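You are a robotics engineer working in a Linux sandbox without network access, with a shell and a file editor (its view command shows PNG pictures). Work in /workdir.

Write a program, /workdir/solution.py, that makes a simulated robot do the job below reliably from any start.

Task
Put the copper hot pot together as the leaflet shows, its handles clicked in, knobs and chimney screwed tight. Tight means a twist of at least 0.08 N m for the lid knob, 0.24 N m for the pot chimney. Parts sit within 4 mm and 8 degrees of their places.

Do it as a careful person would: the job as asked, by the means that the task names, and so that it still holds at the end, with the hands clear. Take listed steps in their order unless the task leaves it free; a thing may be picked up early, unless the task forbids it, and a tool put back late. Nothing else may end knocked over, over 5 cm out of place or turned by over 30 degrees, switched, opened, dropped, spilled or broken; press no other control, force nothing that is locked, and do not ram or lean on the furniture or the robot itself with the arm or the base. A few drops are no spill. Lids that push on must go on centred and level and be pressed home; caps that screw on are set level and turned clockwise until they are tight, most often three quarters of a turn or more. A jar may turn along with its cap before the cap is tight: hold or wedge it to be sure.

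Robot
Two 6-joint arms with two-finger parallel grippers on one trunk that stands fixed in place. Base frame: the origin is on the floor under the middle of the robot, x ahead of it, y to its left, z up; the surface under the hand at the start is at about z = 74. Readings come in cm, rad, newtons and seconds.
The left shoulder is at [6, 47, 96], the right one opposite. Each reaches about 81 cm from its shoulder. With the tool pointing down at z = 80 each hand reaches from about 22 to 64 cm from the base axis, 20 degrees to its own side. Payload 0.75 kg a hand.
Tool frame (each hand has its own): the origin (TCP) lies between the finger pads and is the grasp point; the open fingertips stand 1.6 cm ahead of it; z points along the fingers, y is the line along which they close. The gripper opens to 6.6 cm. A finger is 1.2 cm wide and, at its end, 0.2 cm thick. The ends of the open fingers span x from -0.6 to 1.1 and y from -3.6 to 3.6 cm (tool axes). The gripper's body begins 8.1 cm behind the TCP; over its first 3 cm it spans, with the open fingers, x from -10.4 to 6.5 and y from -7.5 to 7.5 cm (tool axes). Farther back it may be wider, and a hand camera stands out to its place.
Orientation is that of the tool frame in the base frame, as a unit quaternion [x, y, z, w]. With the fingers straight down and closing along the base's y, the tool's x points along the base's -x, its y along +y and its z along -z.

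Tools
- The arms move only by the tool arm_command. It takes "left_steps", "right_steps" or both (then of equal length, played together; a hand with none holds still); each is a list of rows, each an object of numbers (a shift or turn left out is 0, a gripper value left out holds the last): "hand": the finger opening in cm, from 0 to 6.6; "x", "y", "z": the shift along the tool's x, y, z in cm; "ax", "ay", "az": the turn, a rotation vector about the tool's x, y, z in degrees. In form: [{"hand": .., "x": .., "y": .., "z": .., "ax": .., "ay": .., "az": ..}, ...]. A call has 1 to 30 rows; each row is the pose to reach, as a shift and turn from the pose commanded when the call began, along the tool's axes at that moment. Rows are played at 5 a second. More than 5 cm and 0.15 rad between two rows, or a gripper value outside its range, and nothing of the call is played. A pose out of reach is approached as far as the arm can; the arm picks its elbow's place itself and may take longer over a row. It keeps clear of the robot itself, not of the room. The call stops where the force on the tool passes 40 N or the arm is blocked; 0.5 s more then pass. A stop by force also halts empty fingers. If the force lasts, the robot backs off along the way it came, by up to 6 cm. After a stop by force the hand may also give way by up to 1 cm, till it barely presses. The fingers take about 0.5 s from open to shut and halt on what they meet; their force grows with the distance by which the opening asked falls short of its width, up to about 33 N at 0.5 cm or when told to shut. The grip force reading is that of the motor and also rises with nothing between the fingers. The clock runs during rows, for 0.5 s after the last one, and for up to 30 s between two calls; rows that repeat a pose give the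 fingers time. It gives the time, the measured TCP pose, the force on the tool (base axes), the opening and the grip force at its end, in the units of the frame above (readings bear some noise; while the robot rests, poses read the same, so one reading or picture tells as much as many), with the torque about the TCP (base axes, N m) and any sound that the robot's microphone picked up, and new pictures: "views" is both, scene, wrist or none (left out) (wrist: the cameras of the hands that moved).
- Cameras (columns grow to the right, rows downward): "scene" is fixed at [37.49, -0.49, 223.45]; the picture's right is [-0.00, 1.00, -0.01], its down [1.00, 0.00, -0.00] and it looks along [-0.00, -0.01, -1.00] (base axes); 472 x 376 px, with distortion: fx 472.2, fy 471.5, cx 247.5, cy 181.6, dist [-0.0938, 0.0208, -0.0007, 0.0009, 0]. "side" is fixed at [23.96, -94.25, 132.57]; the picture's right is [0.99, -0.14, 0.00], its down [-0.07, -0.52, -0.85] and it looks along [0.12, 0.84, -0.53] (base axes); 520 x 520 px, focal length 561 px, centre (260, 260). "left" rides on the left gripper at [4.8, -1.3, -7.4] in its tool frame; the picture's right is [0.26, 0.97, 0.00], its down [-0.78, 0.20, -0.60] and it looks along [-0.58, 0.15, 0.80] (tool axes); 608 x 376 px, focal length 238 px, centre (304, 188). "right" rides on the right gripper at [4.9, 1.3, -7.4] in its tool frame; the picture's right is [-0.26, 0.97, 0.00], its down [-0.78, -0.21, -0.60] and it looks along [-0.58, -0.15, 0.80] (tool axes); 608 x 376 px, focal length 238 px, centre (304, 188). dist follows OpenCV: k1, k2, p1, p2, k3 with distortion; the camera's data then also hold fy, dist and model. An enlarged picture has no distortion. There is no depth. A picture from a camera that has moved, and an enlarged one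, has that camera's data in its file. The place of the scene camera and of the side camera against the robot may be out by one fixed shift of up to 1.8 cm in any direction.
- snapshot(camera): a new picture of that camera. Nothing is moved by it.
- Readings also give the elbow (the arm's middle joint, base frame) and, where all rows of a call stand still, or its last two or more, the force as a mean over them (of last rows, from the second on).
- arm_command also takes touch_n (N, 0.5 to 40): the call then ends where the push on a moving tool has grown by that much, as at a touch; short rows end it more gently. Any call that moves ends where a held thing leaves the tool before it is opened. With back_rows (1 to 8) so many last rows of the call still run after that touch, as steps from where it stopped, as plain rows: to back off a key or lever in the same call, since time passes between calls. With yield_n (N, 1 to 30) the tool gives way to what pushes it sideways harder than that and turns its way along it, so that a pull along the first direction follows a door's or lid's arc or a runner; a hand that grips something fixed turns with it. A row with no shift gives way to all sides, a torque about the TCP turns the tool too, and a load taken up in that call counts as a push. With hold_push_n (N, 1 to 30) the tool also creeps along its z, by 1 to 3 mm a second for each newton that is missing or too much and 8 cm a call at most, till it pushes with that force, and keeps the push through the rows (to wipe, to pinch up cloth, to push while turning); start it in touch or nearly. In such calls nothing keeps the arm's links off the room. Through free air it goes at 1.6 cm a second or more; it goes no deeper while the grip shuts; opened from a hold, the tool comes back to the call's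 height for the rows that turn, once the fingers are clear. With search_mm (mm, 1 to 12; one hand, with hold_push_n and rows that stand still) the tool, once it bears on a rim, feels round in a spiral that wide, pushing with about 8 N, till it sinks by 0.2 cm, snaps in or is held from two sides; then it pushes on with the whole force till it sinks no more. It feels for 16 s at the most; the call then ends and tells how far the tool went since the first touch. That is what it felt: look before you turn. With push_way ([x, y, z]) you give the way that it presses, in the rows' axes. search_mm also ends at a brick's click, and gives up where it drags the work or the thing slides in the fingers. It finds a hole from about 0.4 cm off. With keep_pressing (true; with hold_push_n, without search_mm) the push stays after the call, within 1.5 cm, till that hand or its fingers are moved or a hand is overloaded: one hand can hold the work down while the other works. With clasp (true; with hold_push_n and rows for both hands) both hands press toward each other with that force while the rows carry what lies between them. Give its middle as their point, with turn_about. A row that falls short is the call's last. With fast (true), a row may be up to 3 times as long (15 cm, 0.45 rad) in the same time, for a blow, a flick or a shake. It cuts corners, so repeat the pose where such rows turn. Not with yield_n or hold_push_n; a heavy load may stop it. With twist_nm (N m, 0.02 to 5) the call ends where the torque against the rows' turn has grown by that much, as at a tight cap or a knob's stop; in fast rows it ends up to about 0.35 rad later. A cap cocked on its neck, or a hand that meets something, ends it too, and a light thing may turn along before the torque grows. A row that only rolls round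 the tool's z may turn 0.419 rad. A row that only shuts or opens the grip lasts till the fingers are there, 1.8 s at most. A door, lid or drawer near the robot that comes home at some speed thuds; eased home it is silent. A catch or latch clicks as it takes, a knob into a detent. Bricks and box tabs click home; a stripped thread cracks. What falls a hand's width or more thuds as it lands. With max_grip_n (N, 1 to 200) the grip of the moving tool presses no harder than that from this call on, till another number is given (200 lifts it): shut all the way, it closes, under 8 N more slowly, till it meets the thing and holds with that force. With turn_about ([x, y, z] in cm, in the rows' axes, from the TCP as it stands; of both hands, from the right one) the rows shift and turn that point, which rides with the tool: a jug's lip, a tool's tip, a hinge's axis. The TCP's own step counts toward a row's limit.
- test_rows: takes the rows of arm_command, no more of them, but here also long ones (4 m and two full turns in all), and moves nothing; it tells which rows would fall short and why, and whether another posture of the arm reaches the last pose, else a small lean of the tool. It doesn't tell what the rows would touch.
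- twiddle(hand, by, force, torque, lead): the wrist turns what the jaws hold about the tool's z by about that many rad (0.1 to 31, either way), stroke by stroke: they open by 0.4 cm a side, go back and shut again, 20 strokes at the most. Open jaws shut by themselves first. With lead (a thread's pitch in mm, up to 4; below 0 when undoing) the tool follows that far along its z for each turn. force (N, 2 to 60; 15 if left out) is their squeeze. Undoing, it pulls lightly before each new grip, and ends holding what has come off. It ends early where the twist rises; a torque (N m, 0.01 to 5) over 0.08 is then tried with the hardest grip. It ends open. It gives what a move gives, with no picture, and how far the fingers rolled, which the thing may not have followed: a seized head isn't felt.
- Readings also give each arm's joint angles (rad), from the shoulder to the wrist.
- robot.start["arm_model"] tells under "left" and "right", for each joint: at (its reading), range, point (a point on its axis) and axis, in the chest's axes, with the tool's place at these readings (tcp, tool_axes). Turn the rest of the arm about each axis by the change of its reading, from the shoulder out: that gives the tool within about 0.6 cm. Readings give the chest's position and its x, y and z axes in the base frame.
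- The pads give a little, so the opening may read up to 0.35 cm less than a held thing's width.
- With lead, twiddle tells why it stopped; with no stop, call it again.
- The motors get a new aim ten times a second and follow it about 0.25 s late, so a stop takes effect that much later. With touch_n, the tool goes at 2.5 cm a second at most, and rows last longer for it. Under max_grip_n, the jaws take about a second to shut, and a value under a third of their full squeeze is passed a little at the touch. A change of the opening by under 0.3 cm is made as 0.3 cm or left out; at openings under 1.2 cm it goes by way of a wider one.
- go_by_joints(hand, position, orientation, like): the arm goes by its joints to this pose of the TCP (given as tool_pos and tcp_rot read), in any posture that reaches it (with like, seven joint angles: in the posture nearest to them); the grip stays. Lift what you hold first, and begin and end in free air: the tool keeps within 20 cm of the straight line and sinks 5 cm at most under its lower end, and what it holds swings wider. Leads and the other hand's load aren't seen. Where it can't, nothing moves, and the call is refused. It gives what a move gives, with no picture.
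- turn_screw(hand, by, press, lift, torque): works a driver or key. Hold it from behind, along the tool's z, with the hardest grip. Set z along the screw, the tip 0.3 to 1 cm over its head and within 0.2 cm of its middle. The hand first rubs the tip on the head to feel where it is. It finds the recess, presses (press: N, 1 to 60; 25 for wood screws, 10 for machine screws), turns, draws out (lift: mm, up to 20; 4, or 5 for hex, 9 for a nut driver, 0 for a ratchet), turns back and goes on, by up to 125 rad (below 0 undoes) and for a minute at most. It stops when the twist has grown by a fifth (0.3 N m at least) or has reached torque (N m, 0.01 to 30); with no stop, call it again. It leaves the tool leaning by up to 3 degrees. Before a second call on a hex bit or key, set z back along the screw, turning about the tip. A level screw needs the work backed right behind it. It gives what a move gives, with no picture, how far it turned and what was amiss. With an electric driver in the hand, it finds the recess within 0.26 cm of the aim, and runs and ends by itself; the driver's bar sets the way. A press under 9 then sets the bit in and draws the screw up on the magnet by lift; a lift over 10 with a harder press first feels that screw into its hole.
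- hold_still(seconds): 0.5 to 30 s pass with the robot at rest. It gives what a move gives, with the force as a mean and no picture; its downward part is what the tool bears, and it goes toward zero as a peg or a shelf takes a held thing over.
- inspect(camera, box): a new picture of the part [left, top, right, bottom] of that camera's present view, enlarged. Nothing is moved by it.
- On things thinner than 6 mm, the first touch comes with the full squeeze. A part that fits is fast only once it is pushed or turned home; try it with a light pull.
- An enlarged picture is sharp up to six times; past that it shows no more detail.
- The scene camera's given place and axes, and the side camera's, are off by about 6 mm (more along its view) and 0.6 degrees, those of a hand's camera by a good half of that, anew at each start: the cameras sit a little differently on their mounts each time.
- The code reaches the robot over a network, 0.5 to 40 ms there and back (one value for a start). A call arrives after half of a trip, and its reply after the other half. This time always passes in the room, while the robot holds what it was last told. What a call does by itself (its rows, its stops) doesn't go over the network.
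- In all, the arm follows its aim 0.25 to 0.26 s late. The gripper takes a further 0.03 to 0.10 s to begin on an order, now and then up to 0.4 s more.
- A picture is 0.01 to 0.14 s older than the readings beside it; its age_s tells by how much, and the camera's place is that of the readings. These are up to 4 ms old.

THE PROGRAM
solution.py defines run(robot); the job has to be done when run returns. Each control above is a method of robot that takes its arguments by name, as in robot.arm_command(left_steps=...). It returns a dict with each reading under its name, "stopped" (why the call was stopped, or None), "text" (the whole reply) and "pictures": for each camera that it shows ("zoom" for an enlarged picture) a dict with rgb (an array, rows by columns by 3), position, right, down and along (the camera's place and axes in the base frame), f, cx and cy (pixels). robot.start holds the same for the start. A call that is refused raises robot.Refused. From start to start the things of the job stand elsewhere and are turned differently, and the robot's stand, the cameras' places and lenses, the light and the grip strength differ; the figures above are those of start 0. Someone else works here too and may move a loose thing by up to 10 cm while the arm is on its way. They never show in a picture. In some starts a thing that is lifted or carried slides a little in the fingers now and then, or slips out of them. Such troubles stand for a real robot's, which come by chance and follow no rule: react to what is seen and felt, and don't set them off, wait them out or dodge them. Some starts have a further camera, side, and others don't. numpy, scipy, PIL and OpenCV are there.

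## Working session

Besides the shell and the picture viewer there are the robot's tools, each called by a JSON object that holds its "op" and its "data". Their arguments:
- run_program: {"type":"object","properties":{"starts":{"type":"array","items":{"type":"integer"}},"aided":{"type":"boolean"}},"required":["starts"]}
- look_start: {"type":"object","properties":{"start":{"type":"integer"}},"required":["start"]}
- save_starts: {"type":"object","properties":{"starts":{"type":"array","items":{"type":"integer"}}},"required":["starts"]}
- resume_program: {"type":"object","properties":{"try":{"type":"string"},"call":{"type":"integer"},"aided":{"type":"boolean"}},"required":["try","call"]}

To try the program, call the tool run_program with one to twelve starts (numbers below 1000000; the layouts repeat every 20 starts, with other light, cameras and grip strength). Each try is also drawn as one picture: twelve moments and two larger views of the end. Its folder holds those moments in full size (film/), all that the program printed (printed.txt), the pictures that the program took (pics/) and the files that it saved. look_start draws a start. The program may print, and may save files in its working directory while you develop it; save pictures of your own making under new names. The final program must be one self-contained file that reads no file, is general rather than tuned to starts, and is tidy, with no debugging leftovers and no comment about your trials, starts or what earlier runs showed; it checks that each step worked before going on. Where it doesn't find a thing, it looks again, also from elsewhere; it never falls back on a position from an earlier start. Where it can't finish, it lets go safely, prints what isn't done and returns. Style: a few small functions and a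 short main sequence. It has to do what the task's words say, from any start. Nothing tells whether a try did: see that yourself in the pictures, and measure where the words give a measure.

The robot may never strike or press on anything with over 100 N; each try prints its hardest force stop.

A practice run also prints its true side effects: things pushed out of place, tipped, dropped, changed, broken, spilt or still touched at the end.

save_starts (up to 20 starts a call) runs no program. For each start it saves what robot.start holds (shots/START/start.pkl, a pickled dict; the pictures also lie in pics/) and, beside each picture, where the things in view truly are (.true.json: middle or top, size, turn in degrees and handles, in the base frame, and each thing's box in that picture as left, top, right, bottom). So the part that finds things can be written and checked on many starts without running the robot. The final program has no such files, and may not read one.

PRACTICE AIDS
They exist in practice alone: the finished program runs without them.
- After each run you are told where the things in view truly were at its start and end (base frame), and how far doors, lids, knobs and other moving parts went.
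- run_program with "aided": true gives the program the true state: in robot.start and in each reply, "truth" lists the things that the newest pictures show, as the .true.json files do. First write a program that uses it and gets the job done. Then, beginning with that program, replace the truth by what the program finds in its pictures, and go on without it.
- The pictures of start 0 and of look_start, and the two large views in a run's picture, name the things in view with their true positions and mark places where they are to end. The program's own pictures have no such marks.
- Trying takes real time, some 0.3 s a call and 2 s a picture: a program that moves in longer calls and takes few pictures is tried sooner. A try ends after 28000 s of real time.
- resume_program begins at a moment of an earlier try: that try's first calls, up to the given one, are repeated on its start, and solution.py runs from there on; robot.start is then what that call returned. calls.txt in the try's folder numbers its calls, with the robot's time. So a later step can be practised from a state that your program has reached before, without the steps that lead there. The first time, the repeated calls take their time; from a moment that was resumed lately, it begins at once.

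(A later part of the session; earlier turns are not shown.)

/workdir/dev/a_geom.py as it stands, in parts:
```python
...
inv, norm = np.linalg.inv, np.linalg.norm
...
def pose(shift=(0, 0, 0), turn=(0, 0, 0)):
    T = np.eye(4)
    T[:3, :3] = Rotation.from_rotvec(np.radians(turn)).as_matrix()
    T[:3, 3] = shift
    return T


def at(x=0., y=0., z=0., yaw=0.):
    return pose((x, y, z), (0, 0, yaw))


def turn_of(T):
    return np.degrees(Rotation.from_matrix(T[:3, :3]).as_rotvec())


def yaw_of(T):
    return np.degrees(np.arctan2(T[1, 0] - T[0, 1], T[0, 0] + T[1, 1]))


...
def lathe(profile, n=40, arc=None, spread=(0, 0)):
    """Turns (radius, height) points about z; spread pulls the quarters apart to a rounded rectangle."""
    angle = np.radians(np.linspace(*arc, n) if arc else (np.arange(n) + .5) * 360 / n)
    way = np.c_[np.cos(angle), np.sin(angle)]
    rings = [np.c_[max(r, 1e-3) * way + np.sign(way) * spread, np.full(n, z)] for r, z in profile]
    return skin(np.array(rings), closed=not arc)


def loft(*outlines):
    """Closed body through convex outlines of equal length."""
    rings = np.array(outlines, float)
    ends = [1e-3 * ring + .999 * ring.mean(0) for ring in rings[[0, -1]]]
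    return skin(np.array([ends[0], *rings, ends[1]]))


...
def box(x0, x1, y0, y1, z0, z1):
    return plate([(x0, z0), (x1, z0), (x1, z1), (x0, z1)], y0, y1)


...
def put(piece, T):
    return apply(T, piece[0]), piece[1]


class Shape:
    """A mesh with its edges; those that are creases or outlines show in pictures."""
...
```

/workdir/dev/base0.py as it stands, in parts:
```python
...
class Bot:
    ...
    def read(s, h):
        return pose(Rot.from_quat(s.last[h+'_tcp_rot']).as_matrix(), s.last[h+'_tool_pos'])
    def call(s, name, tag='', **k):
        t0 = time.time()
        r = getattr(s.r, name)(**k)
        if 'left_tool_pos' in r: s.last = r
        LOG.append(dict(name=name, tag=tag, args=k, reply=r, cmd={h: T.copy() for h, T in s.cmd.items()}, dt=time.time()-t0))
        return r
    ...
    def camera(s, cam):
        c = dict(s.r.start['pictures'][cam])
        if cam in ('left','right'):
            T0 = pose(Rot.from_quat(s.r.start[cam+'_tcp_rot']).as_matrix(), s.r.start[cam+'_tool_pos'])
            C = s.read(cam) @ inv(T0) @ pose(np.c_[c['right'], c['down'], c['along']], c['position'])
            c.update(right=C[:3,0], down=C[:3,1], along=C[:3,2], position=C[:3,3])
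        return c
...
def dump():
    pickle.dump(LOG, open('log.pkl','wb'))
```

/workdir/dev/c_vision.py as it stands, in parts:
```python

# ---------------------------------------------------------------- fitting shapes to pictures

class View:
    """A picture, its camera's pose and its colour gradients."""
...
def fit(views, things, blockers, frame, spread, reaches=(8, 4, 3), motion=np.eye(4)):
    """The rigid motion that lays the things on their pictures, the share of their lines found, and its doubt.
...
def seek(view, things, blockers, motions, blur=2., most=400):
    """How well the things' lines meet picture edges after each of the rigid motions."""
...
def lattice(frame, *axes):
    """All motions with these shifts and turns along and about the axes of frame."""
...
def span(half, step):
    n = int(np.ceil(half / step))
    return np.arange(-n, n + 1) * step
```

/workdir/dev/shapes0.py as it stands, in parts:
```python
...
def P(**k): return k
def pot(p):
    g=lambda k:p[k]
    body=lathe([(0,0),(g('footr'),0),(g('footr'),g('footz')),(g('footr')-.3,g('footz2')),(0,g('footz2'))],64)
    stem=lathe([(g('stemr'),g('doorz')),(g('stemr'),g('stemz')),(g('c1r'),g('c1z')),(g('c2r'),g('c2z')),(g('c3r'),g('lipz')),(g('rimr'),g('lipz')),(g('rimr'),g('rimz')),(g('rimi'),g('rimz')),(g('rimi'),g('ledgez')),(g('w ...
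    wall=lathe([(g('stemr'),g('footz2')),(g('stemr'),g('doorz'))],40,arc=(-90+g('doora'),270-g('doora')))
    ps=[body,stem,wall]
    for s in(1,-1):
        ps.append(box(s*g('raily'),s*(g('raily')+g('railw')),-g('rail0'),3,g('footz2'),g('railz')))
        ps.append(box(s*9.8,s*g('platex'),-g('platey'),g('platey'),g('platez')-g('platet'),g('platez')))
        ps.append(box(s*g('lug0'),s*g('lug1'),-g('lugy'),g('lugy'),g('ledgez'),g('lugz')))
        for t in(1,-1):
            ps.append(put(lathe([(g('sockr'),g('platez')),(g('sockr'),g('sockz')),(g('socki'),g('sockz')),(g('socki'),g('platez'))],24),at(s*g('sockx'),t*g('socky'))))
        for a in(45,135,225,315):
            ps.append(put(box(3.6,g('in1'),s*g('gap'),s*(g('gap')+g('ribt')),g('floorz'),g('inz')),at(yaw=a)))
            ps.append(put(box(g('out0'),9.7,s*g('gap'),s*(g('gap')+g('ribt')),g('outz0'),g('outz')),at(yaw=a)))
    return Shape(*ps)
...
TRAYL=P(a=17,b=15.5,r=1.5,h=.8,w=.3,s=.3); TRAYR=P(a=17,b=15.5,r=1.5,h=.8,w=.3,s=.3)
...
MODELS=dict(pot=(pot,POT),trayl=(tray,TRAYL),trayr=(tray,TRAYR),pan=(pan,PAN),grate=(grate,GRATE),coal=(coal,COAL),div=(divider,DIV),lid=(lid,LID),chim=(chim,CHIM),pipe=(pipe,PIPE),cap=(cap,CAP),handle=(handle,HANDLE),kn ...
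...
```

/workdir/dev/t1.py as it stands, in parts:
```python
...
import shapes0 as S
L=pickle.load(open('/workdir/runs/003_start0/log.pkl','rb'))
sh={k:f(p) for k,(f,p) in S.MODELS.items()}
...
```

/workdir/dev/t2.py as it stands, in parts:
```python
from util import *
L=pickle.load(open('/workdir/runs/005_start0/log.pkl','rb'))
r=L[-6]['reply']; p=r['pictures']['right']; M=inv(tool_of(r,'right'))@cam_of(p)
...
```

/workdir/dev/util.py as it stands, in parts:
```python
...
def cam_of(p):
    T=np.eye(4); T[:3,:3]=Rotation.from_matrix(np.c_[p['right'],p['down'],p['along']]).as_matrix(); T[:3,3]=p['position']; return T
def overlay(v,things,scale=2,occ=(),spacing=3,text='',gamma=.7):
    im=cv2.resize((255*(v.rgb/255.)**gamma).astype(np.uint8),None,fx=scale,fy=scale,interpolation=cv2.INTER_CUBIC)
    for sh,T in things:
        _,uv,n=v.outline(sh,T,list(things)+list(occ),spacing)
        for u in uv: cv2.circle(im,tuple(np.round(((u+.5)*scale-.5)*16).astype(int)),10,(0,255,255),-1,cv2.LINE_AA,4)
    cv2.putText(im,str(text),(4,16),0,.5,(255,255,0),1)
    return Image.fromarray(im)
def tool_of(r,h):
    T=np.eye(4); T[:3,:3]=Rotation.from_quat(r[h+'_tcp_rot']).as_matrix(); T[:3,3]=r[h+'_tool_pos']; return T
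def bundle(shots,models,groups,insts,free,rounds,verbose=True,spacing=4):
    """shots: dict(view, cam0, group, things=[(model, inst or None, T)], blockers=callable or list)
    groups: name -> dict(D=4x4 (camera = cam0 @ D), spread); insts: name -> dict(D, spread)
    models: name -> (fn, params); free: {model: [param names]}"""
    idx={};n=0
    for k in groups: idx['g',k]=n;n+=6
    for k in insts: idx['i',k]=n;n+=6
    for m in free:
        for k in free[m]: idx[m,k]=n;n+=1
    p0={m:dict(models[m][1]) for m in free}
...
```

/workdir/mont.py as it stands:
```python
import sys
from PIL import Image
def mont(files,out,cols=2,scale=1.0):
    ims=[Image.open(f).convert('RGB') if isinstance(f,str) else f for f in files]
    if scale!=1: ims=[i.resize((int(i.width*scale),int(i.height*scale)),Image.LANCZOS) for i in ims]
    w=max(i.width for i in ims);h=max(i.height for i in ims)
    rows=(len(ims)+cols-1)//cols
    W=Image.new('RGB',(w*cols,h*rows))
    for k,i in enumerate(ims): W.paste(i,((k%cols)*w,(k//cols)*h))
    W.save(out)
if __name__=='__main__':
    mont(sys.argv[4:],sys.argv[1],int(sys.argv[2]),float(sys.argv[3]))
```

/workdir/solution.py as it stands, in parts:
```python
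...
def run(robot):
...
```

View /workdir/pics/m.png

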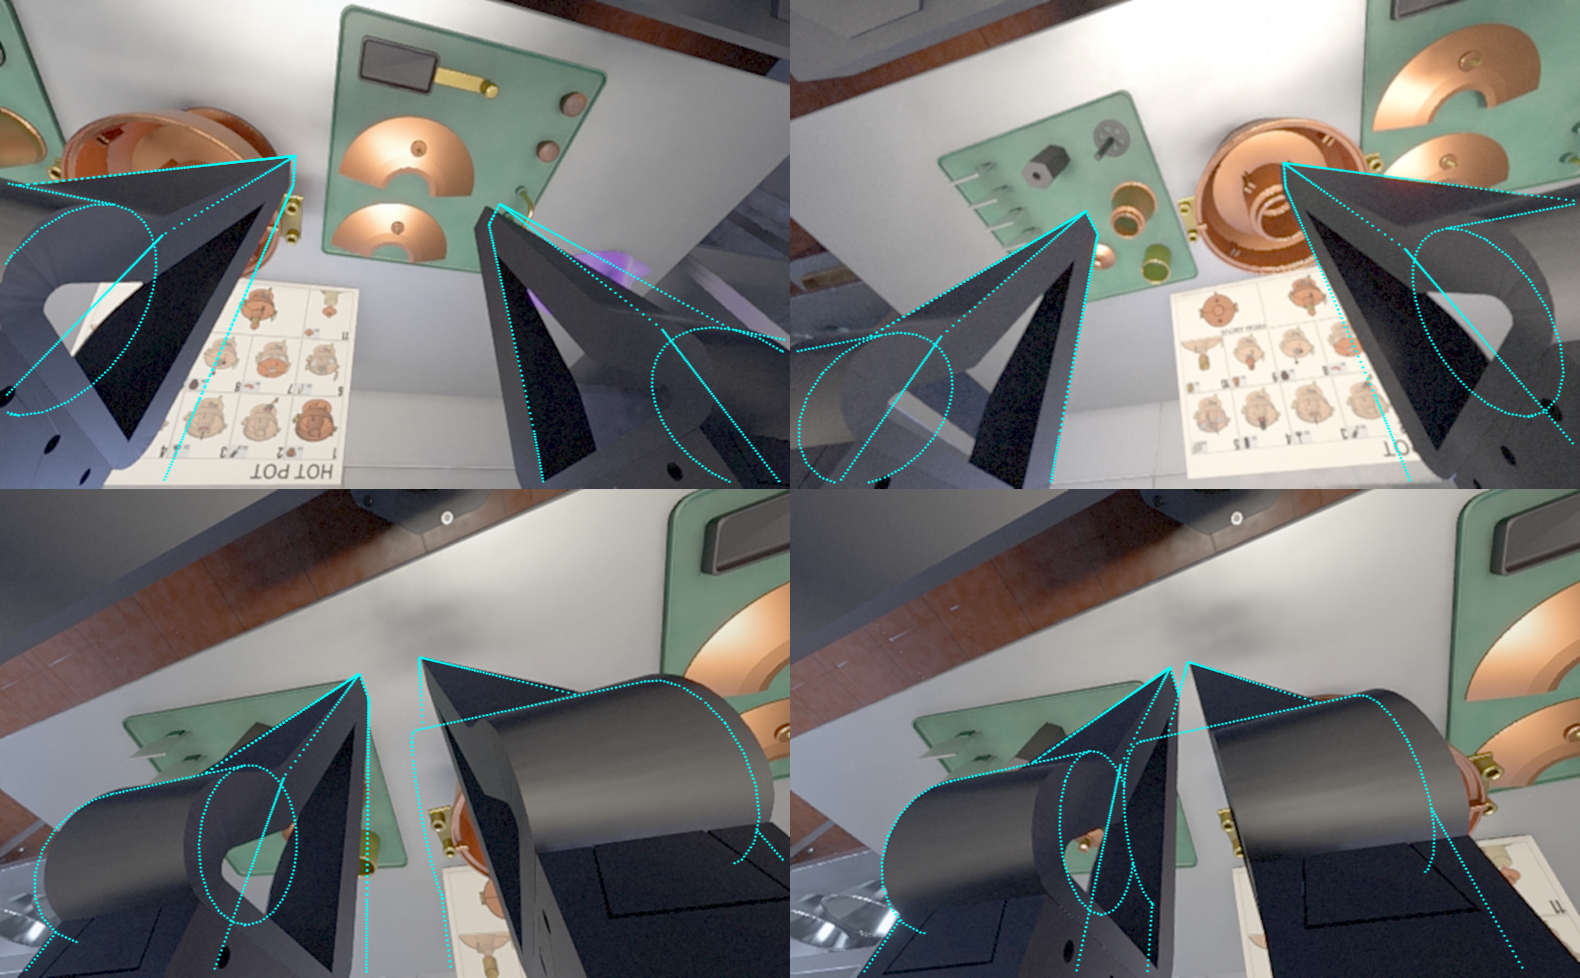

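```bash
cd /workdir/dev; cat >> shapes0.py <<'E'
def finger(p,s):
    y=lambda z:p['y0']+p['s']*(1.6-z)
    blade=loft([(p['xa'],y(1.6),1.6),(p['xb'],y(1.6),1.6),(p['xb'],p['t0'],1.6),(p['xa'],p['t0'],1.6)],
               [(p['xc'],y(-4.8),-4.8),(p['xd'],y(-4.8),-4.8),(p['xd'],p['t1'],-4.8),(p['xc'],p['t1'],-4.8)])
    base=loft(*[[(a,y(z),z),(b,y(z),z),(b,p['by'],z),(a,p['by'],z)] for a,b,z in((p['xc'],p['xd'],-4.8),(-2,p['bx'],-7.4))])
    lobe=put(lathe([(0,y(-5.5)),(p['lr'],y(-5.5)),(p['lr'],p['ly']),(0,p['ly'])],24),pose((p['lx'],0,p['lz']),(-90,0,0)))
    return [(v*(1,s,1)+(0,s*p['g'],0),f) for v,f in (blade,base,lobe)]
FINGER=P(xa=.05,xb=.93,t0=.12,xc=-1.3,xd=2.35,t1=2.2,bx=2.2,by=2.4,lr=.85,ly=2.2,lx=2.35,lz=-5.52,y0=0,s=.05,g=0)
def fingerp(p): return Shape(*finger(p,1))
def fingerm(p): return Shape(*finger(p,-1))
E
cat > t3.py <<'E'
from util import *
import shapes0 as S
shots=[];groups={}
pp=dict(S.FINGER)
models={}
def mk(g): return lambda p: Shape(*S.finger({**p,'g':g},1),*S.finger({**p,'g':g},-1))
def add(r,h,name):
    p=r['pictures'][h]; M=inv(tool_of(r,h))@cam_of(p); g=r[h+'_finger_gap']/2
    v=View(p,M)
    if name not in groups:
        mo=lattice(np.eye(4),span(.5,.05),span(.5,.05),span(.6,.2),[0],[0],[0])
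        sc=seek(v,[(Shape(S.finger({**pp,'g':g},1)[0],S.finger({**pp,'g':g},-1)[0]),np.eye(4))],[],mo,1.5)
        groups[name]=dict(D=inv(M)@inv(mo[sc.argmax()])@M,spread=[.2,.2,.3,.3,.3,.3])
    shots.append(dict(view=v,cam0=M,group=name,things=[('f',None,at(0,g)),('f',None,np.diag([1,-1,1,1.])@at(0,g))],keep=lambda m,q:(q[:,2]>-4.7)|((q[:,0]>2.45)&(q[:,2]>-6))))
for s in range(20):
    r=pickle.load(open(f'/workdir/shots/{s}/start.pkl','rb'))
    for h in('left','right'): add(r,h,(s,h))
for s in(0,3):
    L=pickle.load(open(f'/workdir/runs/005_start{s}/log.pkl','rb'))
    for l in L[-5:-2]*3: add(l['reply'],'right',(s,'right'))
models=dict(f=(S.fingerp,pp))
fr=[k for k in pp if k not in('g','bx','by')]
bundle(shots,models,groups,{},dict(f=fr),[12,12,8,8,6,4,4,3],spacing=6)
D=np.array([np.r_[g['D'][:3,3],turn_of(g['D'])] for g in groups.values()]); print(D[0::2].mean(0),D[1::2].mean(0),D.std(0)); print(np.array([s['found'] for s in shots]))
pickle.dump({k:g['D'] for k,g in groups.items()},open('mounts.pkl','wb'))
mont([overlay(s['view'],s['placed'],1.1,gamma=.5) for s in (shots[0],shots[5],shots[-2],shots[-1])],'/workdir/pics/m.png',2)
E
time python3 t3.py
```

```text
reach 12 found 0.559 14002
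reach 12 found 0.659 24488
reach 8 found 0.647 25113
reach 8 found 0.604 16666
reach 6 found 0.574 16632
reach 4 found 0.533 16540
reach 4 found 0.533 16362
reach 3 found 0.535 16218
f xa=-0.133 xb=0.852 t0=0.156 xc=-2.469 xd=2.113 t1=3.034 lr=0.938 ly=2.616 lx=1.818 lz=-5.025 y0=0.008 s=0.101
[ 0.   -0.04 -0.09 -0.02 -0.01 -0.03] [-0.07 -0.01  0.03  0.05 -0.01  0.04] [0.19 0.19 0.31 0.17 0.08 0.2 ]
[0.6  0.51 0.55 0.57 0.58 0.55 0.57 0.55 0.58 0.59 0.57 0.57 0.36 0.59 0.58 0.53 0.49 0.55 0.52 0.25 0.53 0.57 0.58 0.54 0.52 0.54 0.51 0.57 0.58 0.56 0.55 0.55 0.55
 0.55 0.56 0.62 0.59 0.55 0.58 0.56 0.45 0.45 0.52 0.45 0.45 0.52 0.45 0.45 0.52 0.58 0.5  0.58 0.58 0.5  0.58 0.58 0.5  0.58]
real	0m20.476s
user	0m25.202s
sys	0m1.186s
```

View /workdir/pics/m.png

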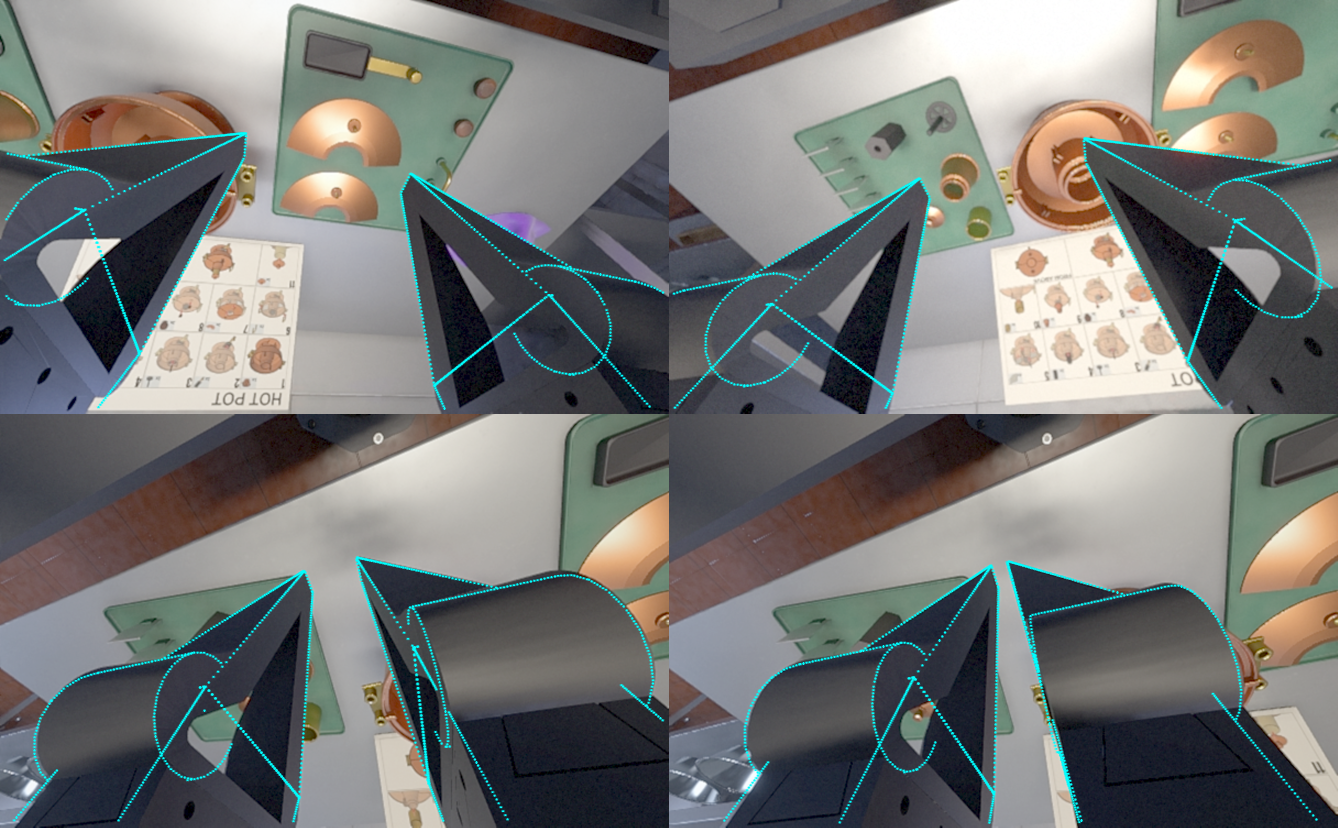

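```bash
cd /workdir/dev; cat >> shapes0.py <<'E'
FINGER.update(xa=-0.133,xb=0.852,t0=0.156,xc=-2.469,xd=2.113,t1=3.034,lr=0.96,ly=2.616,lx=1.818,lz=-5.025,y0=0.008,s=0.101,by=3.)
TRAYL.update(a=16.8,b=15.8)
MODELS['tray']=MODELS.pop('trayl'); MODELS.pop('trayr')
E
cat > t4.py <<'E'
from util import *
import shapes0 as S
models={k:(f,dict(p)) for k,(f,p) in S.MODELS.items()}
things=[('pot',at(44.5,-8,74,-90)),('pan',at(27.5,16.5,74.4,180)),('grate',at(34.2,-31,74.4,-93)),('coal',at(33.8,-40,74.4,-93)),
 *[('div',at(31.1+4*i,-52-.2*i,74.4,-93)) for i in range(4)],('lid',at(42.5,17.5,74.4,-90)),('lid',at(55.3,17.5,74.4,-90)),('pipe',at(55.6,-33.1,74.4)),('cap',at(52.1,-42.9,74.4)),
 ('handle',at(42,34.5,74.4)),('handle',at(51,34.5,74.4)),('knob',at(27,34.5,74.4)),('knob',at(33,34.5,74.4)),('chim',at(44.7,-32.55,74.4)),('tray',at(45.3,-42.8,74,-2.7)),('tray',at(40,22,74))]
insts={i+1:dict(D=np.eye(4),spread=[.3,.3,1e-3,1e-3,1e-3,.5] if m in('chim','tray','lid') else [.03,.03,1e-3,1e-3,1e-3,.3]) for i,(m,T) in enumerate(things)}
TH=[(m,i+1,T) for i,(m,T) in enumerate(things)]
sh={m:f(p) for m,(f,p) in models.items()}; placed=[(sh[m],T) for m,T in things]
fp,fm=S.fingerp(S.FINGER),S.fingerm(S.FINGER)
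mounts=pickle.load(open('mounts.pkl','rb'))
shots=[];groups={}
for run in('003_start0','004_start0','005_start0'):
    L=pickle.load(open(f'/workdir/runs/{run}/log.pkl','rb')); last=None
    for i,l in enumerate(L):
        r=l['reply']
        if 'left_tool_pos' in r: last=r; li=i
        if run[:3]=='003' and i not in (2,3,4,5,6,7,8,9,10,11,12,13,14): continue
        if run[:3]=='005' and i not in (3,4,48,49,50,52,53,55,56): continue
        for c,p in r.get('pictures',{}).items():
            cam=l['args'].get('camera',c); C=cam_of(p); v=View(p,C); bl=[]
            g=cam if cam in('scene','side') else (run,li)
            if cam in('left','right'):
                M=inv(tool_of(last,cam))@C@mounts[0,cam]; gap=last[cam+'_finger_gap']/2
                bl=[(fp,inv(M)@at(0,gap)),(fm,inv(M)@at(0,-gap))]
            B=(lambda bl:lambda v:[(s,v.camera@T) for s,T in bl])(bl)
            if g not in groups:
                w=7 if bl else 2.5; st=.4 if bl else .1
                mo=lattice(C,[0],[0],[0],span(w,st),span(w,st),span(4,2) if bl else [0])
                sc=seek(v,placed,B(v),mo,3 if bl else 1.5); v.camera=inv(mo[sc.argmax()])@C
                for it in range(3):
                    m,fd,sd=fit([v],placed,B(v),v.camera,[1,1,1,3,3,3],(12,8) if bl else (3,3)); v.camera=inv(m)@v.camera
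                groups[g]=dict(D=inv(C)@v.camera,spread=[2,2,2,5,5,5]); D=groups[g]['D']
                print(g,cam,'%.2f %.2f'%(sc.max(),fd),D[:3,3],turn_of(D))
            shots.append(dict(view=v,cam0=C,group=g,things=TH,blockers=B,name=f"{run[:3]}:{i} {l['tag']}",bl0=bl))
for s in shots: s.pop('blockers'); s['view']=s['view'].__dict__
pickle.dump((shots,{k:p for k,(f,p) in models.items()},groups,insts),open('ba.pkl','wb'))
E
cat > ba_io.py <<'E'
from util import *
import shapes0 as S
def load(f='ba.pkl'):
    shots,P,groups,insts=pickle.load(open(f,'rb'))
    for s in shots:
        v=View.__new__(View); v.__dict__=s['view']; s['view']=v
        bl=[(S.fingerp(S.FINGER),s['bl0'][0][1]),(S.fingerm(S.FINGER),s['bl0'][1][1])] if s['bl0'] else []
        s['blockers']=(lambda bl:lambda v:[(s,v.camera@T) for s,T in bl])(bl)
    models={k:(f,{**p,**{a:b for a,b in P.get(k,{}).items() if a in p}}) for k,(f,p) in S.MODELS.items()}
    return shots,models,groups,insts
def save(shots,models,groups,insts,f='ba2.pkl'):
    out=[{**{k:v for k,v in s.items() if k not in('blockers','placed','bl')},'view':{**s['view'].__dict__,'fields':{}}} for s in shots]
    pickle.dump((out,{k:p for k,(f,p) in models.items()},groups,insts),open(f,'wb'))
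def show(shots,models,groups,insts,names,scale=1.5,cols=2,out='/workdir/pics/m.png'):
    sh={m:f(p) for m,(f,p) in models.items()}; ims=[]
    for s in shots:
        if s['name'].split()[0] in names:
            v=s['view']; v.camera=s['cam0']@groups[s['group']]['D']
            ims.append(overlay(v,[(sh[m],T@insts[i]['D']) for m,i,T in s['things']],scale,s['blockers'](v),4,s['name']))
    mont(ims,out,cols)
E
time python3 t4.py; python3 - <<'E'
from ba_io import *
A=load(); show(*A,['003:4','003:12','004:7','004:18','004:32','004:6'],1.4,2)
E
```

```text
scene scene 0.60 0.41 [ 0.46 -0.77  1.33] [0.03 0.42 0.16]
side side 0.38 0.34 [-0.66  1.74  2.06] [ 0.63 -0.24 -0.11]
('004_start0', 4) right 0.62 0.50 [ 0.06 -0.04 -0.68] [0.9  1.3  1.99]
('004_start0', 10) right 0.59 0.51 [ 0.29 -0.22 -1.27] [2.03 1.44 1.8 ]
('004_start0', 16) right 0.72 0.55 [ 0.32 -0.44 -0.28] [-2.01  0.53  2.13]
('004_start0', 24) right 0.68 0.52 [ 0.6  -0.37 -0.2 ] [-2.   -0.22  2.46]
('004_start0', 30) right 0.69 0.49 [ 0.47  0.24 -0.01] [-0.62 -2.29  0.2 ]
('004_start0', 36) right 0.66 0.55 [-0.04  0.32 -0.16] [-0.41 -2.29 -0.77]
('004_start0', 41) right 0.67 0.46 [ 0.33  0.1  -0.1 ] [0.94 1.11 2.35]
('004_start0', 47) right 0.77 0.53 [0.37 0.48 0.  ] [-0.6  -1.45  0.78]
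('004_start0', 54) right 0.68 0.51 [ 0.79 -0.2   0.1 ] [ 0.87 -2.93  0.01]
('004_start0', 62) left 0.54 0.45 [ 0.14  0.22 -0.11] [-1.9  -2.31  3.6 ]
('004_start0', 69) left 0.64 0.42 [ 0.55 -0.54  0.19] [-2.3  -2.87  2.04]
('004_start0', 74) left 0.75 0.53 [ 0.74 -0.38 -0.23] [-2.73 -3.2   1.9 ]
('004_start0', 80) left 0.63 0.57 [ 0.33  0.03 -0.16] [ 1.78 -3.16  3.22]
('004_start0', 86) left 0.77 0.54 [ 0.6  -0.01 -0.17] [-1.55 -3.82  1.16]
('005_start0', 3) right 0.69 0.54 [ 0.23 -0.33 -0.33] [-1.95  0.48  2.19]
('005_start0', 4) right 0.67 0.54 [ 0.32 -0.26 -0.33] [-1.87  0.39  2.12]
('005_start0', 48) right 0.68 0.52 [ 0.3  -0.33 -0.28] [-1.93  0.39  2.09]
('005_start0', 49) right 0.68 0.52 [ 0.29 -0.34 -0.27] [-1.98  0.41  2.1 ]
('005_start0', 50) right 0.66 0.52 [ 0.29 -0.36 -0.29] [-2.07  0.42  2.11]
('005_start0', 52) right 0.73 0.55 [ 0.66  0.01 -0.02] [-2.   -1.13  1.13]
('005_start0', 53) right 0.58 0.53 [0.6  0.45 0.16] [-1.04 -2.4   0.15]
('005_start0', 55) right 0.66 0.51 [ 0.27 -0.47 -0.28] [-2.29  0.39  2.21]
('005_start0', 56) right 0.72 0.55 [-0.26 -0.06 -0.39] [0.13 1.4  2.93]
real	0m43.872s
user	0m42.406s
sys	0m1.576s
```

View /workdir/pics/m.png

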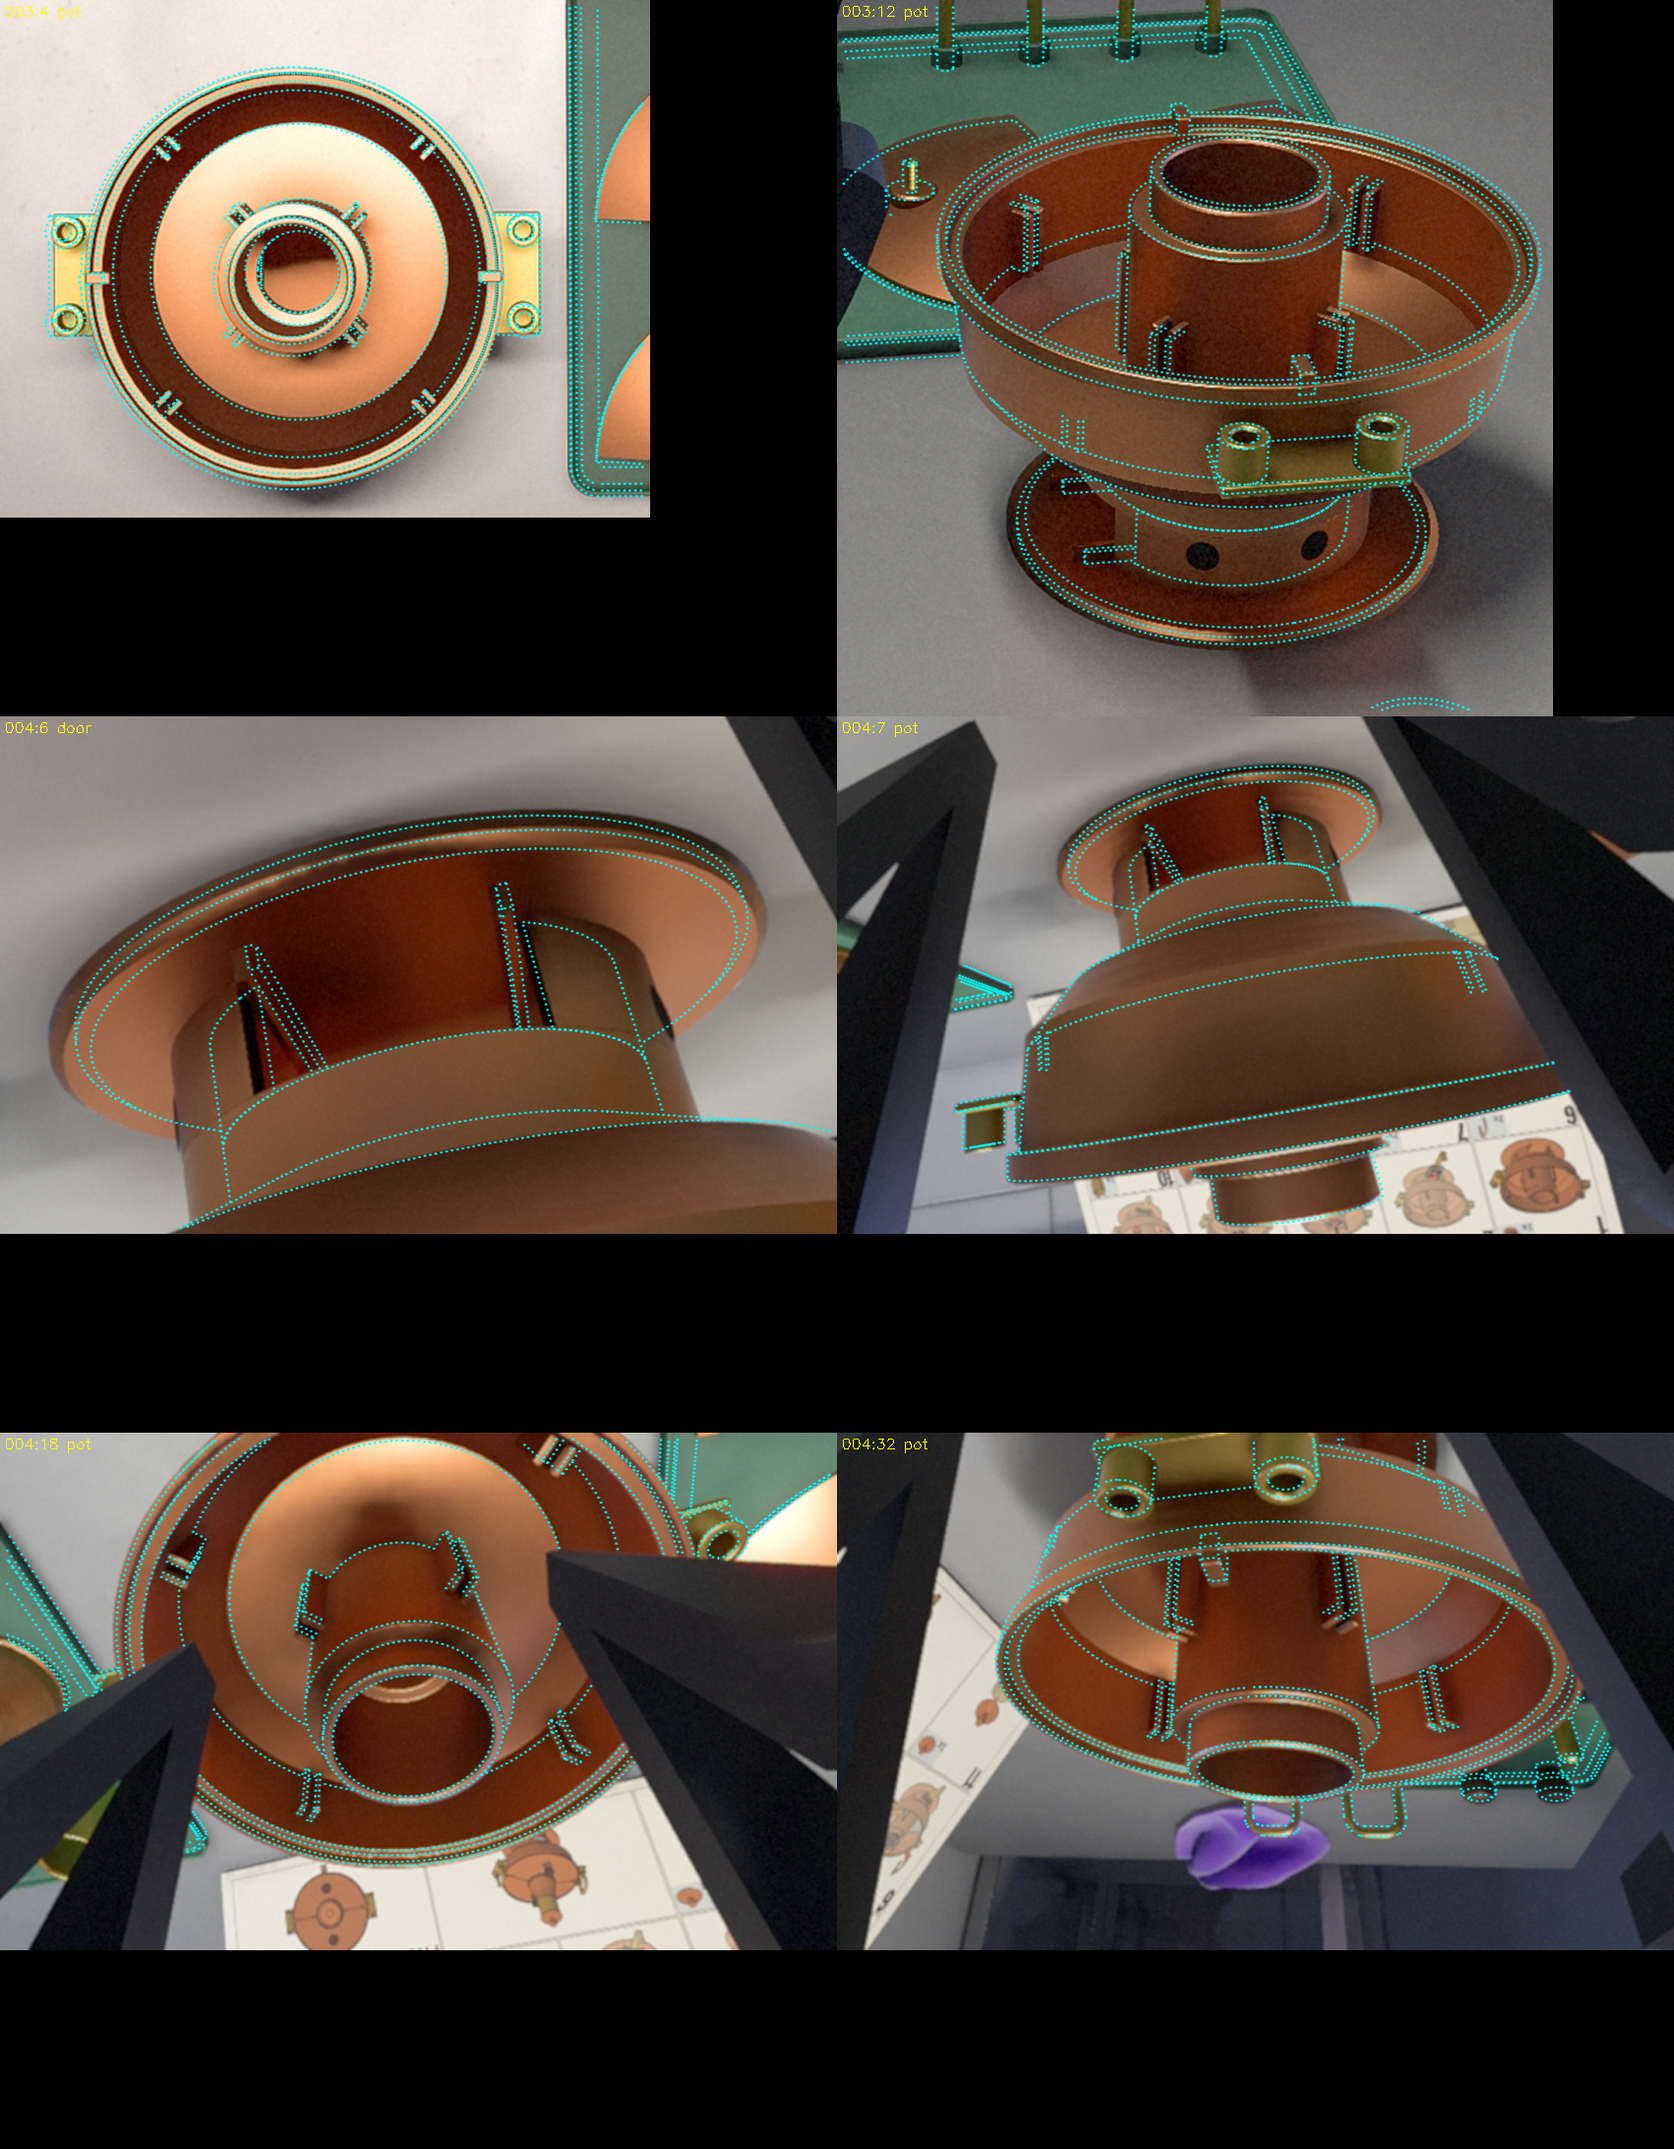

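```bash
cd /workdir/dev; python3 - <<'E'
import re
s=open('shapes0.py').read()
s=s.replace("(g('footr'),g('footz')),(g('footr')-.3,g('footz2')),","(g('footr'),g('footz2')),")
s=s.replace("box(g('out0'),9.7,","box(g('out0'),9.6,")
s=s.replace("wall=lathe([(g('stemr'),g('footz2')),(g('stemr'),g('doorz'))],40,arc=(-90+g('doora'),270-g('doora')))",
"wall=lathe([(g('stemr'),g('footz2')),(g('stemr'),g('doorz'))],40,arc=(-90+100*g('doora'),270-100*g('doora')))")
open('shapes0.py','w').write(s)
E
cat > t5.py <<'E'
from ba_io import *
A=shots,models,groups,insts=load()
models['pot'][1].update(stemr=5.15,footr=7.8,doora=.32,w2z=8.7,c2z=8.4,outz0=8.5,raily=2.35,rail0=5.7,inz=10.2,seatz=7.5,stemz=4.2,rimr=10.35)
for g in insts.values(): g['spread'][0]=max(.05,g['spread'][0]); g['spread'][1]=max(.05,g['spread'][1])
free={m:list(p) for m,(f,p) in models.items()}
bundle(*A,{},[6],verbose=False,spacing=7)
bundle(*A,free,[12,10,8,6,6,4,4,3],spacing=7)
save(*A)
print({k:np.r_[g['D'][:2,3],yaw_of(g['D'])].round(2).tolist() for k,g in insts.items()})
show(*A,['003:12','004:7','004:18','004:32','004:6','004:27'],1.3,2)
E
time python3 t5.py
```

```text
reach 12 found 0.642 55966
reach 10 found 0.654 59203
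reach 8 found 0.625 60994
reach 6 found 0.584 60886
reach 6 found 0.583 61499
reach 4 found 0.523 60781
reach 4 found 0.525 60984
reach 3 found 0.527 60453
pot footr=7.985 footz=0.300(±0.25) footz2=0.341 stemr=5.363 doorz=2.919 stemz=4.898 c1r=7.547(±0.04) c1z=5.528 c2r=9.602 c2z=7.431 c3r=9.927(±0.04) lipz=11.075 rimr=10.165 rimz=11.878 rimi=10.161 ledgez=11.385 wallr=9.597 w2r=9.188 w2z=7.470 floorr=7.676 floorz=5.866 tuber=3.680 shz=12.922 neckr=3.039 neckz=14.410 borer=2.765 seatz=8.327 seatr=2.141 doora=0.318 raily=2.333 railw=0.027 rail0=5.670(±0.10) railz=1.042 platex=12.231 platey=3.097 platez=9.557 platet=0.367 lug0=9.103(±0.05) lug1=10.250 lugy=0.270 lugz=12.346 sockr=0.798 sockz=10.887 socki=0.420 sockx=11.362 socky=2.206 in1=4.483 gap=0.169 ribt=0.001 inz=10.213 out0=8.604 outz0=8.859(±0.09) outz=10.239
pan r=0.310 c=0.328 h=1.240 w=-0.003 a=2.116 b=4.335 sw=0.774 end=8.016 sz=0.065 st=0.002 pr=0.793 ph=2.915 pc=0.186 py=7.254
grate ri=1.790 r=2.588 h=0.443 rod=0.474 top=8.014 c=0.005 sw=0.303
coal r=2.043 h=7.535 ri=0.575
div a=2.726 cx=0.603(±0.07) cz=2.076(±0.09) h=5.126 t=0.131
lid r=9.959 t=0.011 r1=5.562(±0.20) z1=1.343(±0.06) r2=3.880(±0.20) z2=1.645 ri=3.181 zi=1.597 a=2.096(±0.12) br=1.025 bz=1.461 sr=0.272 sz=2.888 sy=6.432
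chim bi=3.231(±0.07) br=3.672 bz=0.360 r0=3.676 r1=3.290(±0.07) z1=1.773(±0.24) r2=2.157(±0.04) z2=5.952 r3=2.540 z3=6.324 nr=2.058 h=7.345 ni=1.841
pipe ri=2.289 r=2.521 h=5.024
cap sr=2.026(±0.10) z0=0.908 r=2.794 z1=0.909 r2=1.150(±0.25) z2=1.500(±0.25) nr=0.557(±0.05) z3=1.530(±0.08) z4=2.003(±0.25) kr=0.889 z5=2.231 z6=3.231 tr=0.589 h=3.443
handle x=2.213 h=5.628 c=1.273(±0.09) r=0.390
knob r0=1.062 z0=1.014(±0.07) r=1.369 z1=1.317 z2=2.122 tr=0.900 h=2.466(±0.04)
tray a=16.883 b=15.876 r=0.215 h=0.794 w=0.001 s=0.211
{1: [0.04, -0.02, 0.07], 2: [0.06, 0.02, 0.09], 3: [-0.01, 0.02, -0.1], 4: [-0.02, -0.06, -0.14], 5: [-0.02, 0.03, -0.09], 6: [0.0, 0.01, 0.06], 7: [-0.0, 0.0, -0.02], 8: [0.0, -0.01, 0.0], 9: [-0.02, -0.01, 0.17], 10: [-0.04, 0.06, 0.27], 11: [0.02, 0.03, 0.01], 12: [0.02, -0.04, 0.0], 13: [0.01, -0.01, -0.05], 14: [0.06, 0.01, -0.06], 15: [-0.01, 0.01, -0.0], 16: [-0.02, 0.01, 0.0], 17: [-0.03, 0.04, 0.02], 18: [-0.06, 0.14, -0.46], 19: [0.07, -0.09, 0.12]}
real	1m29.673s
user	1m49.111s
sys	0m5.988s
```

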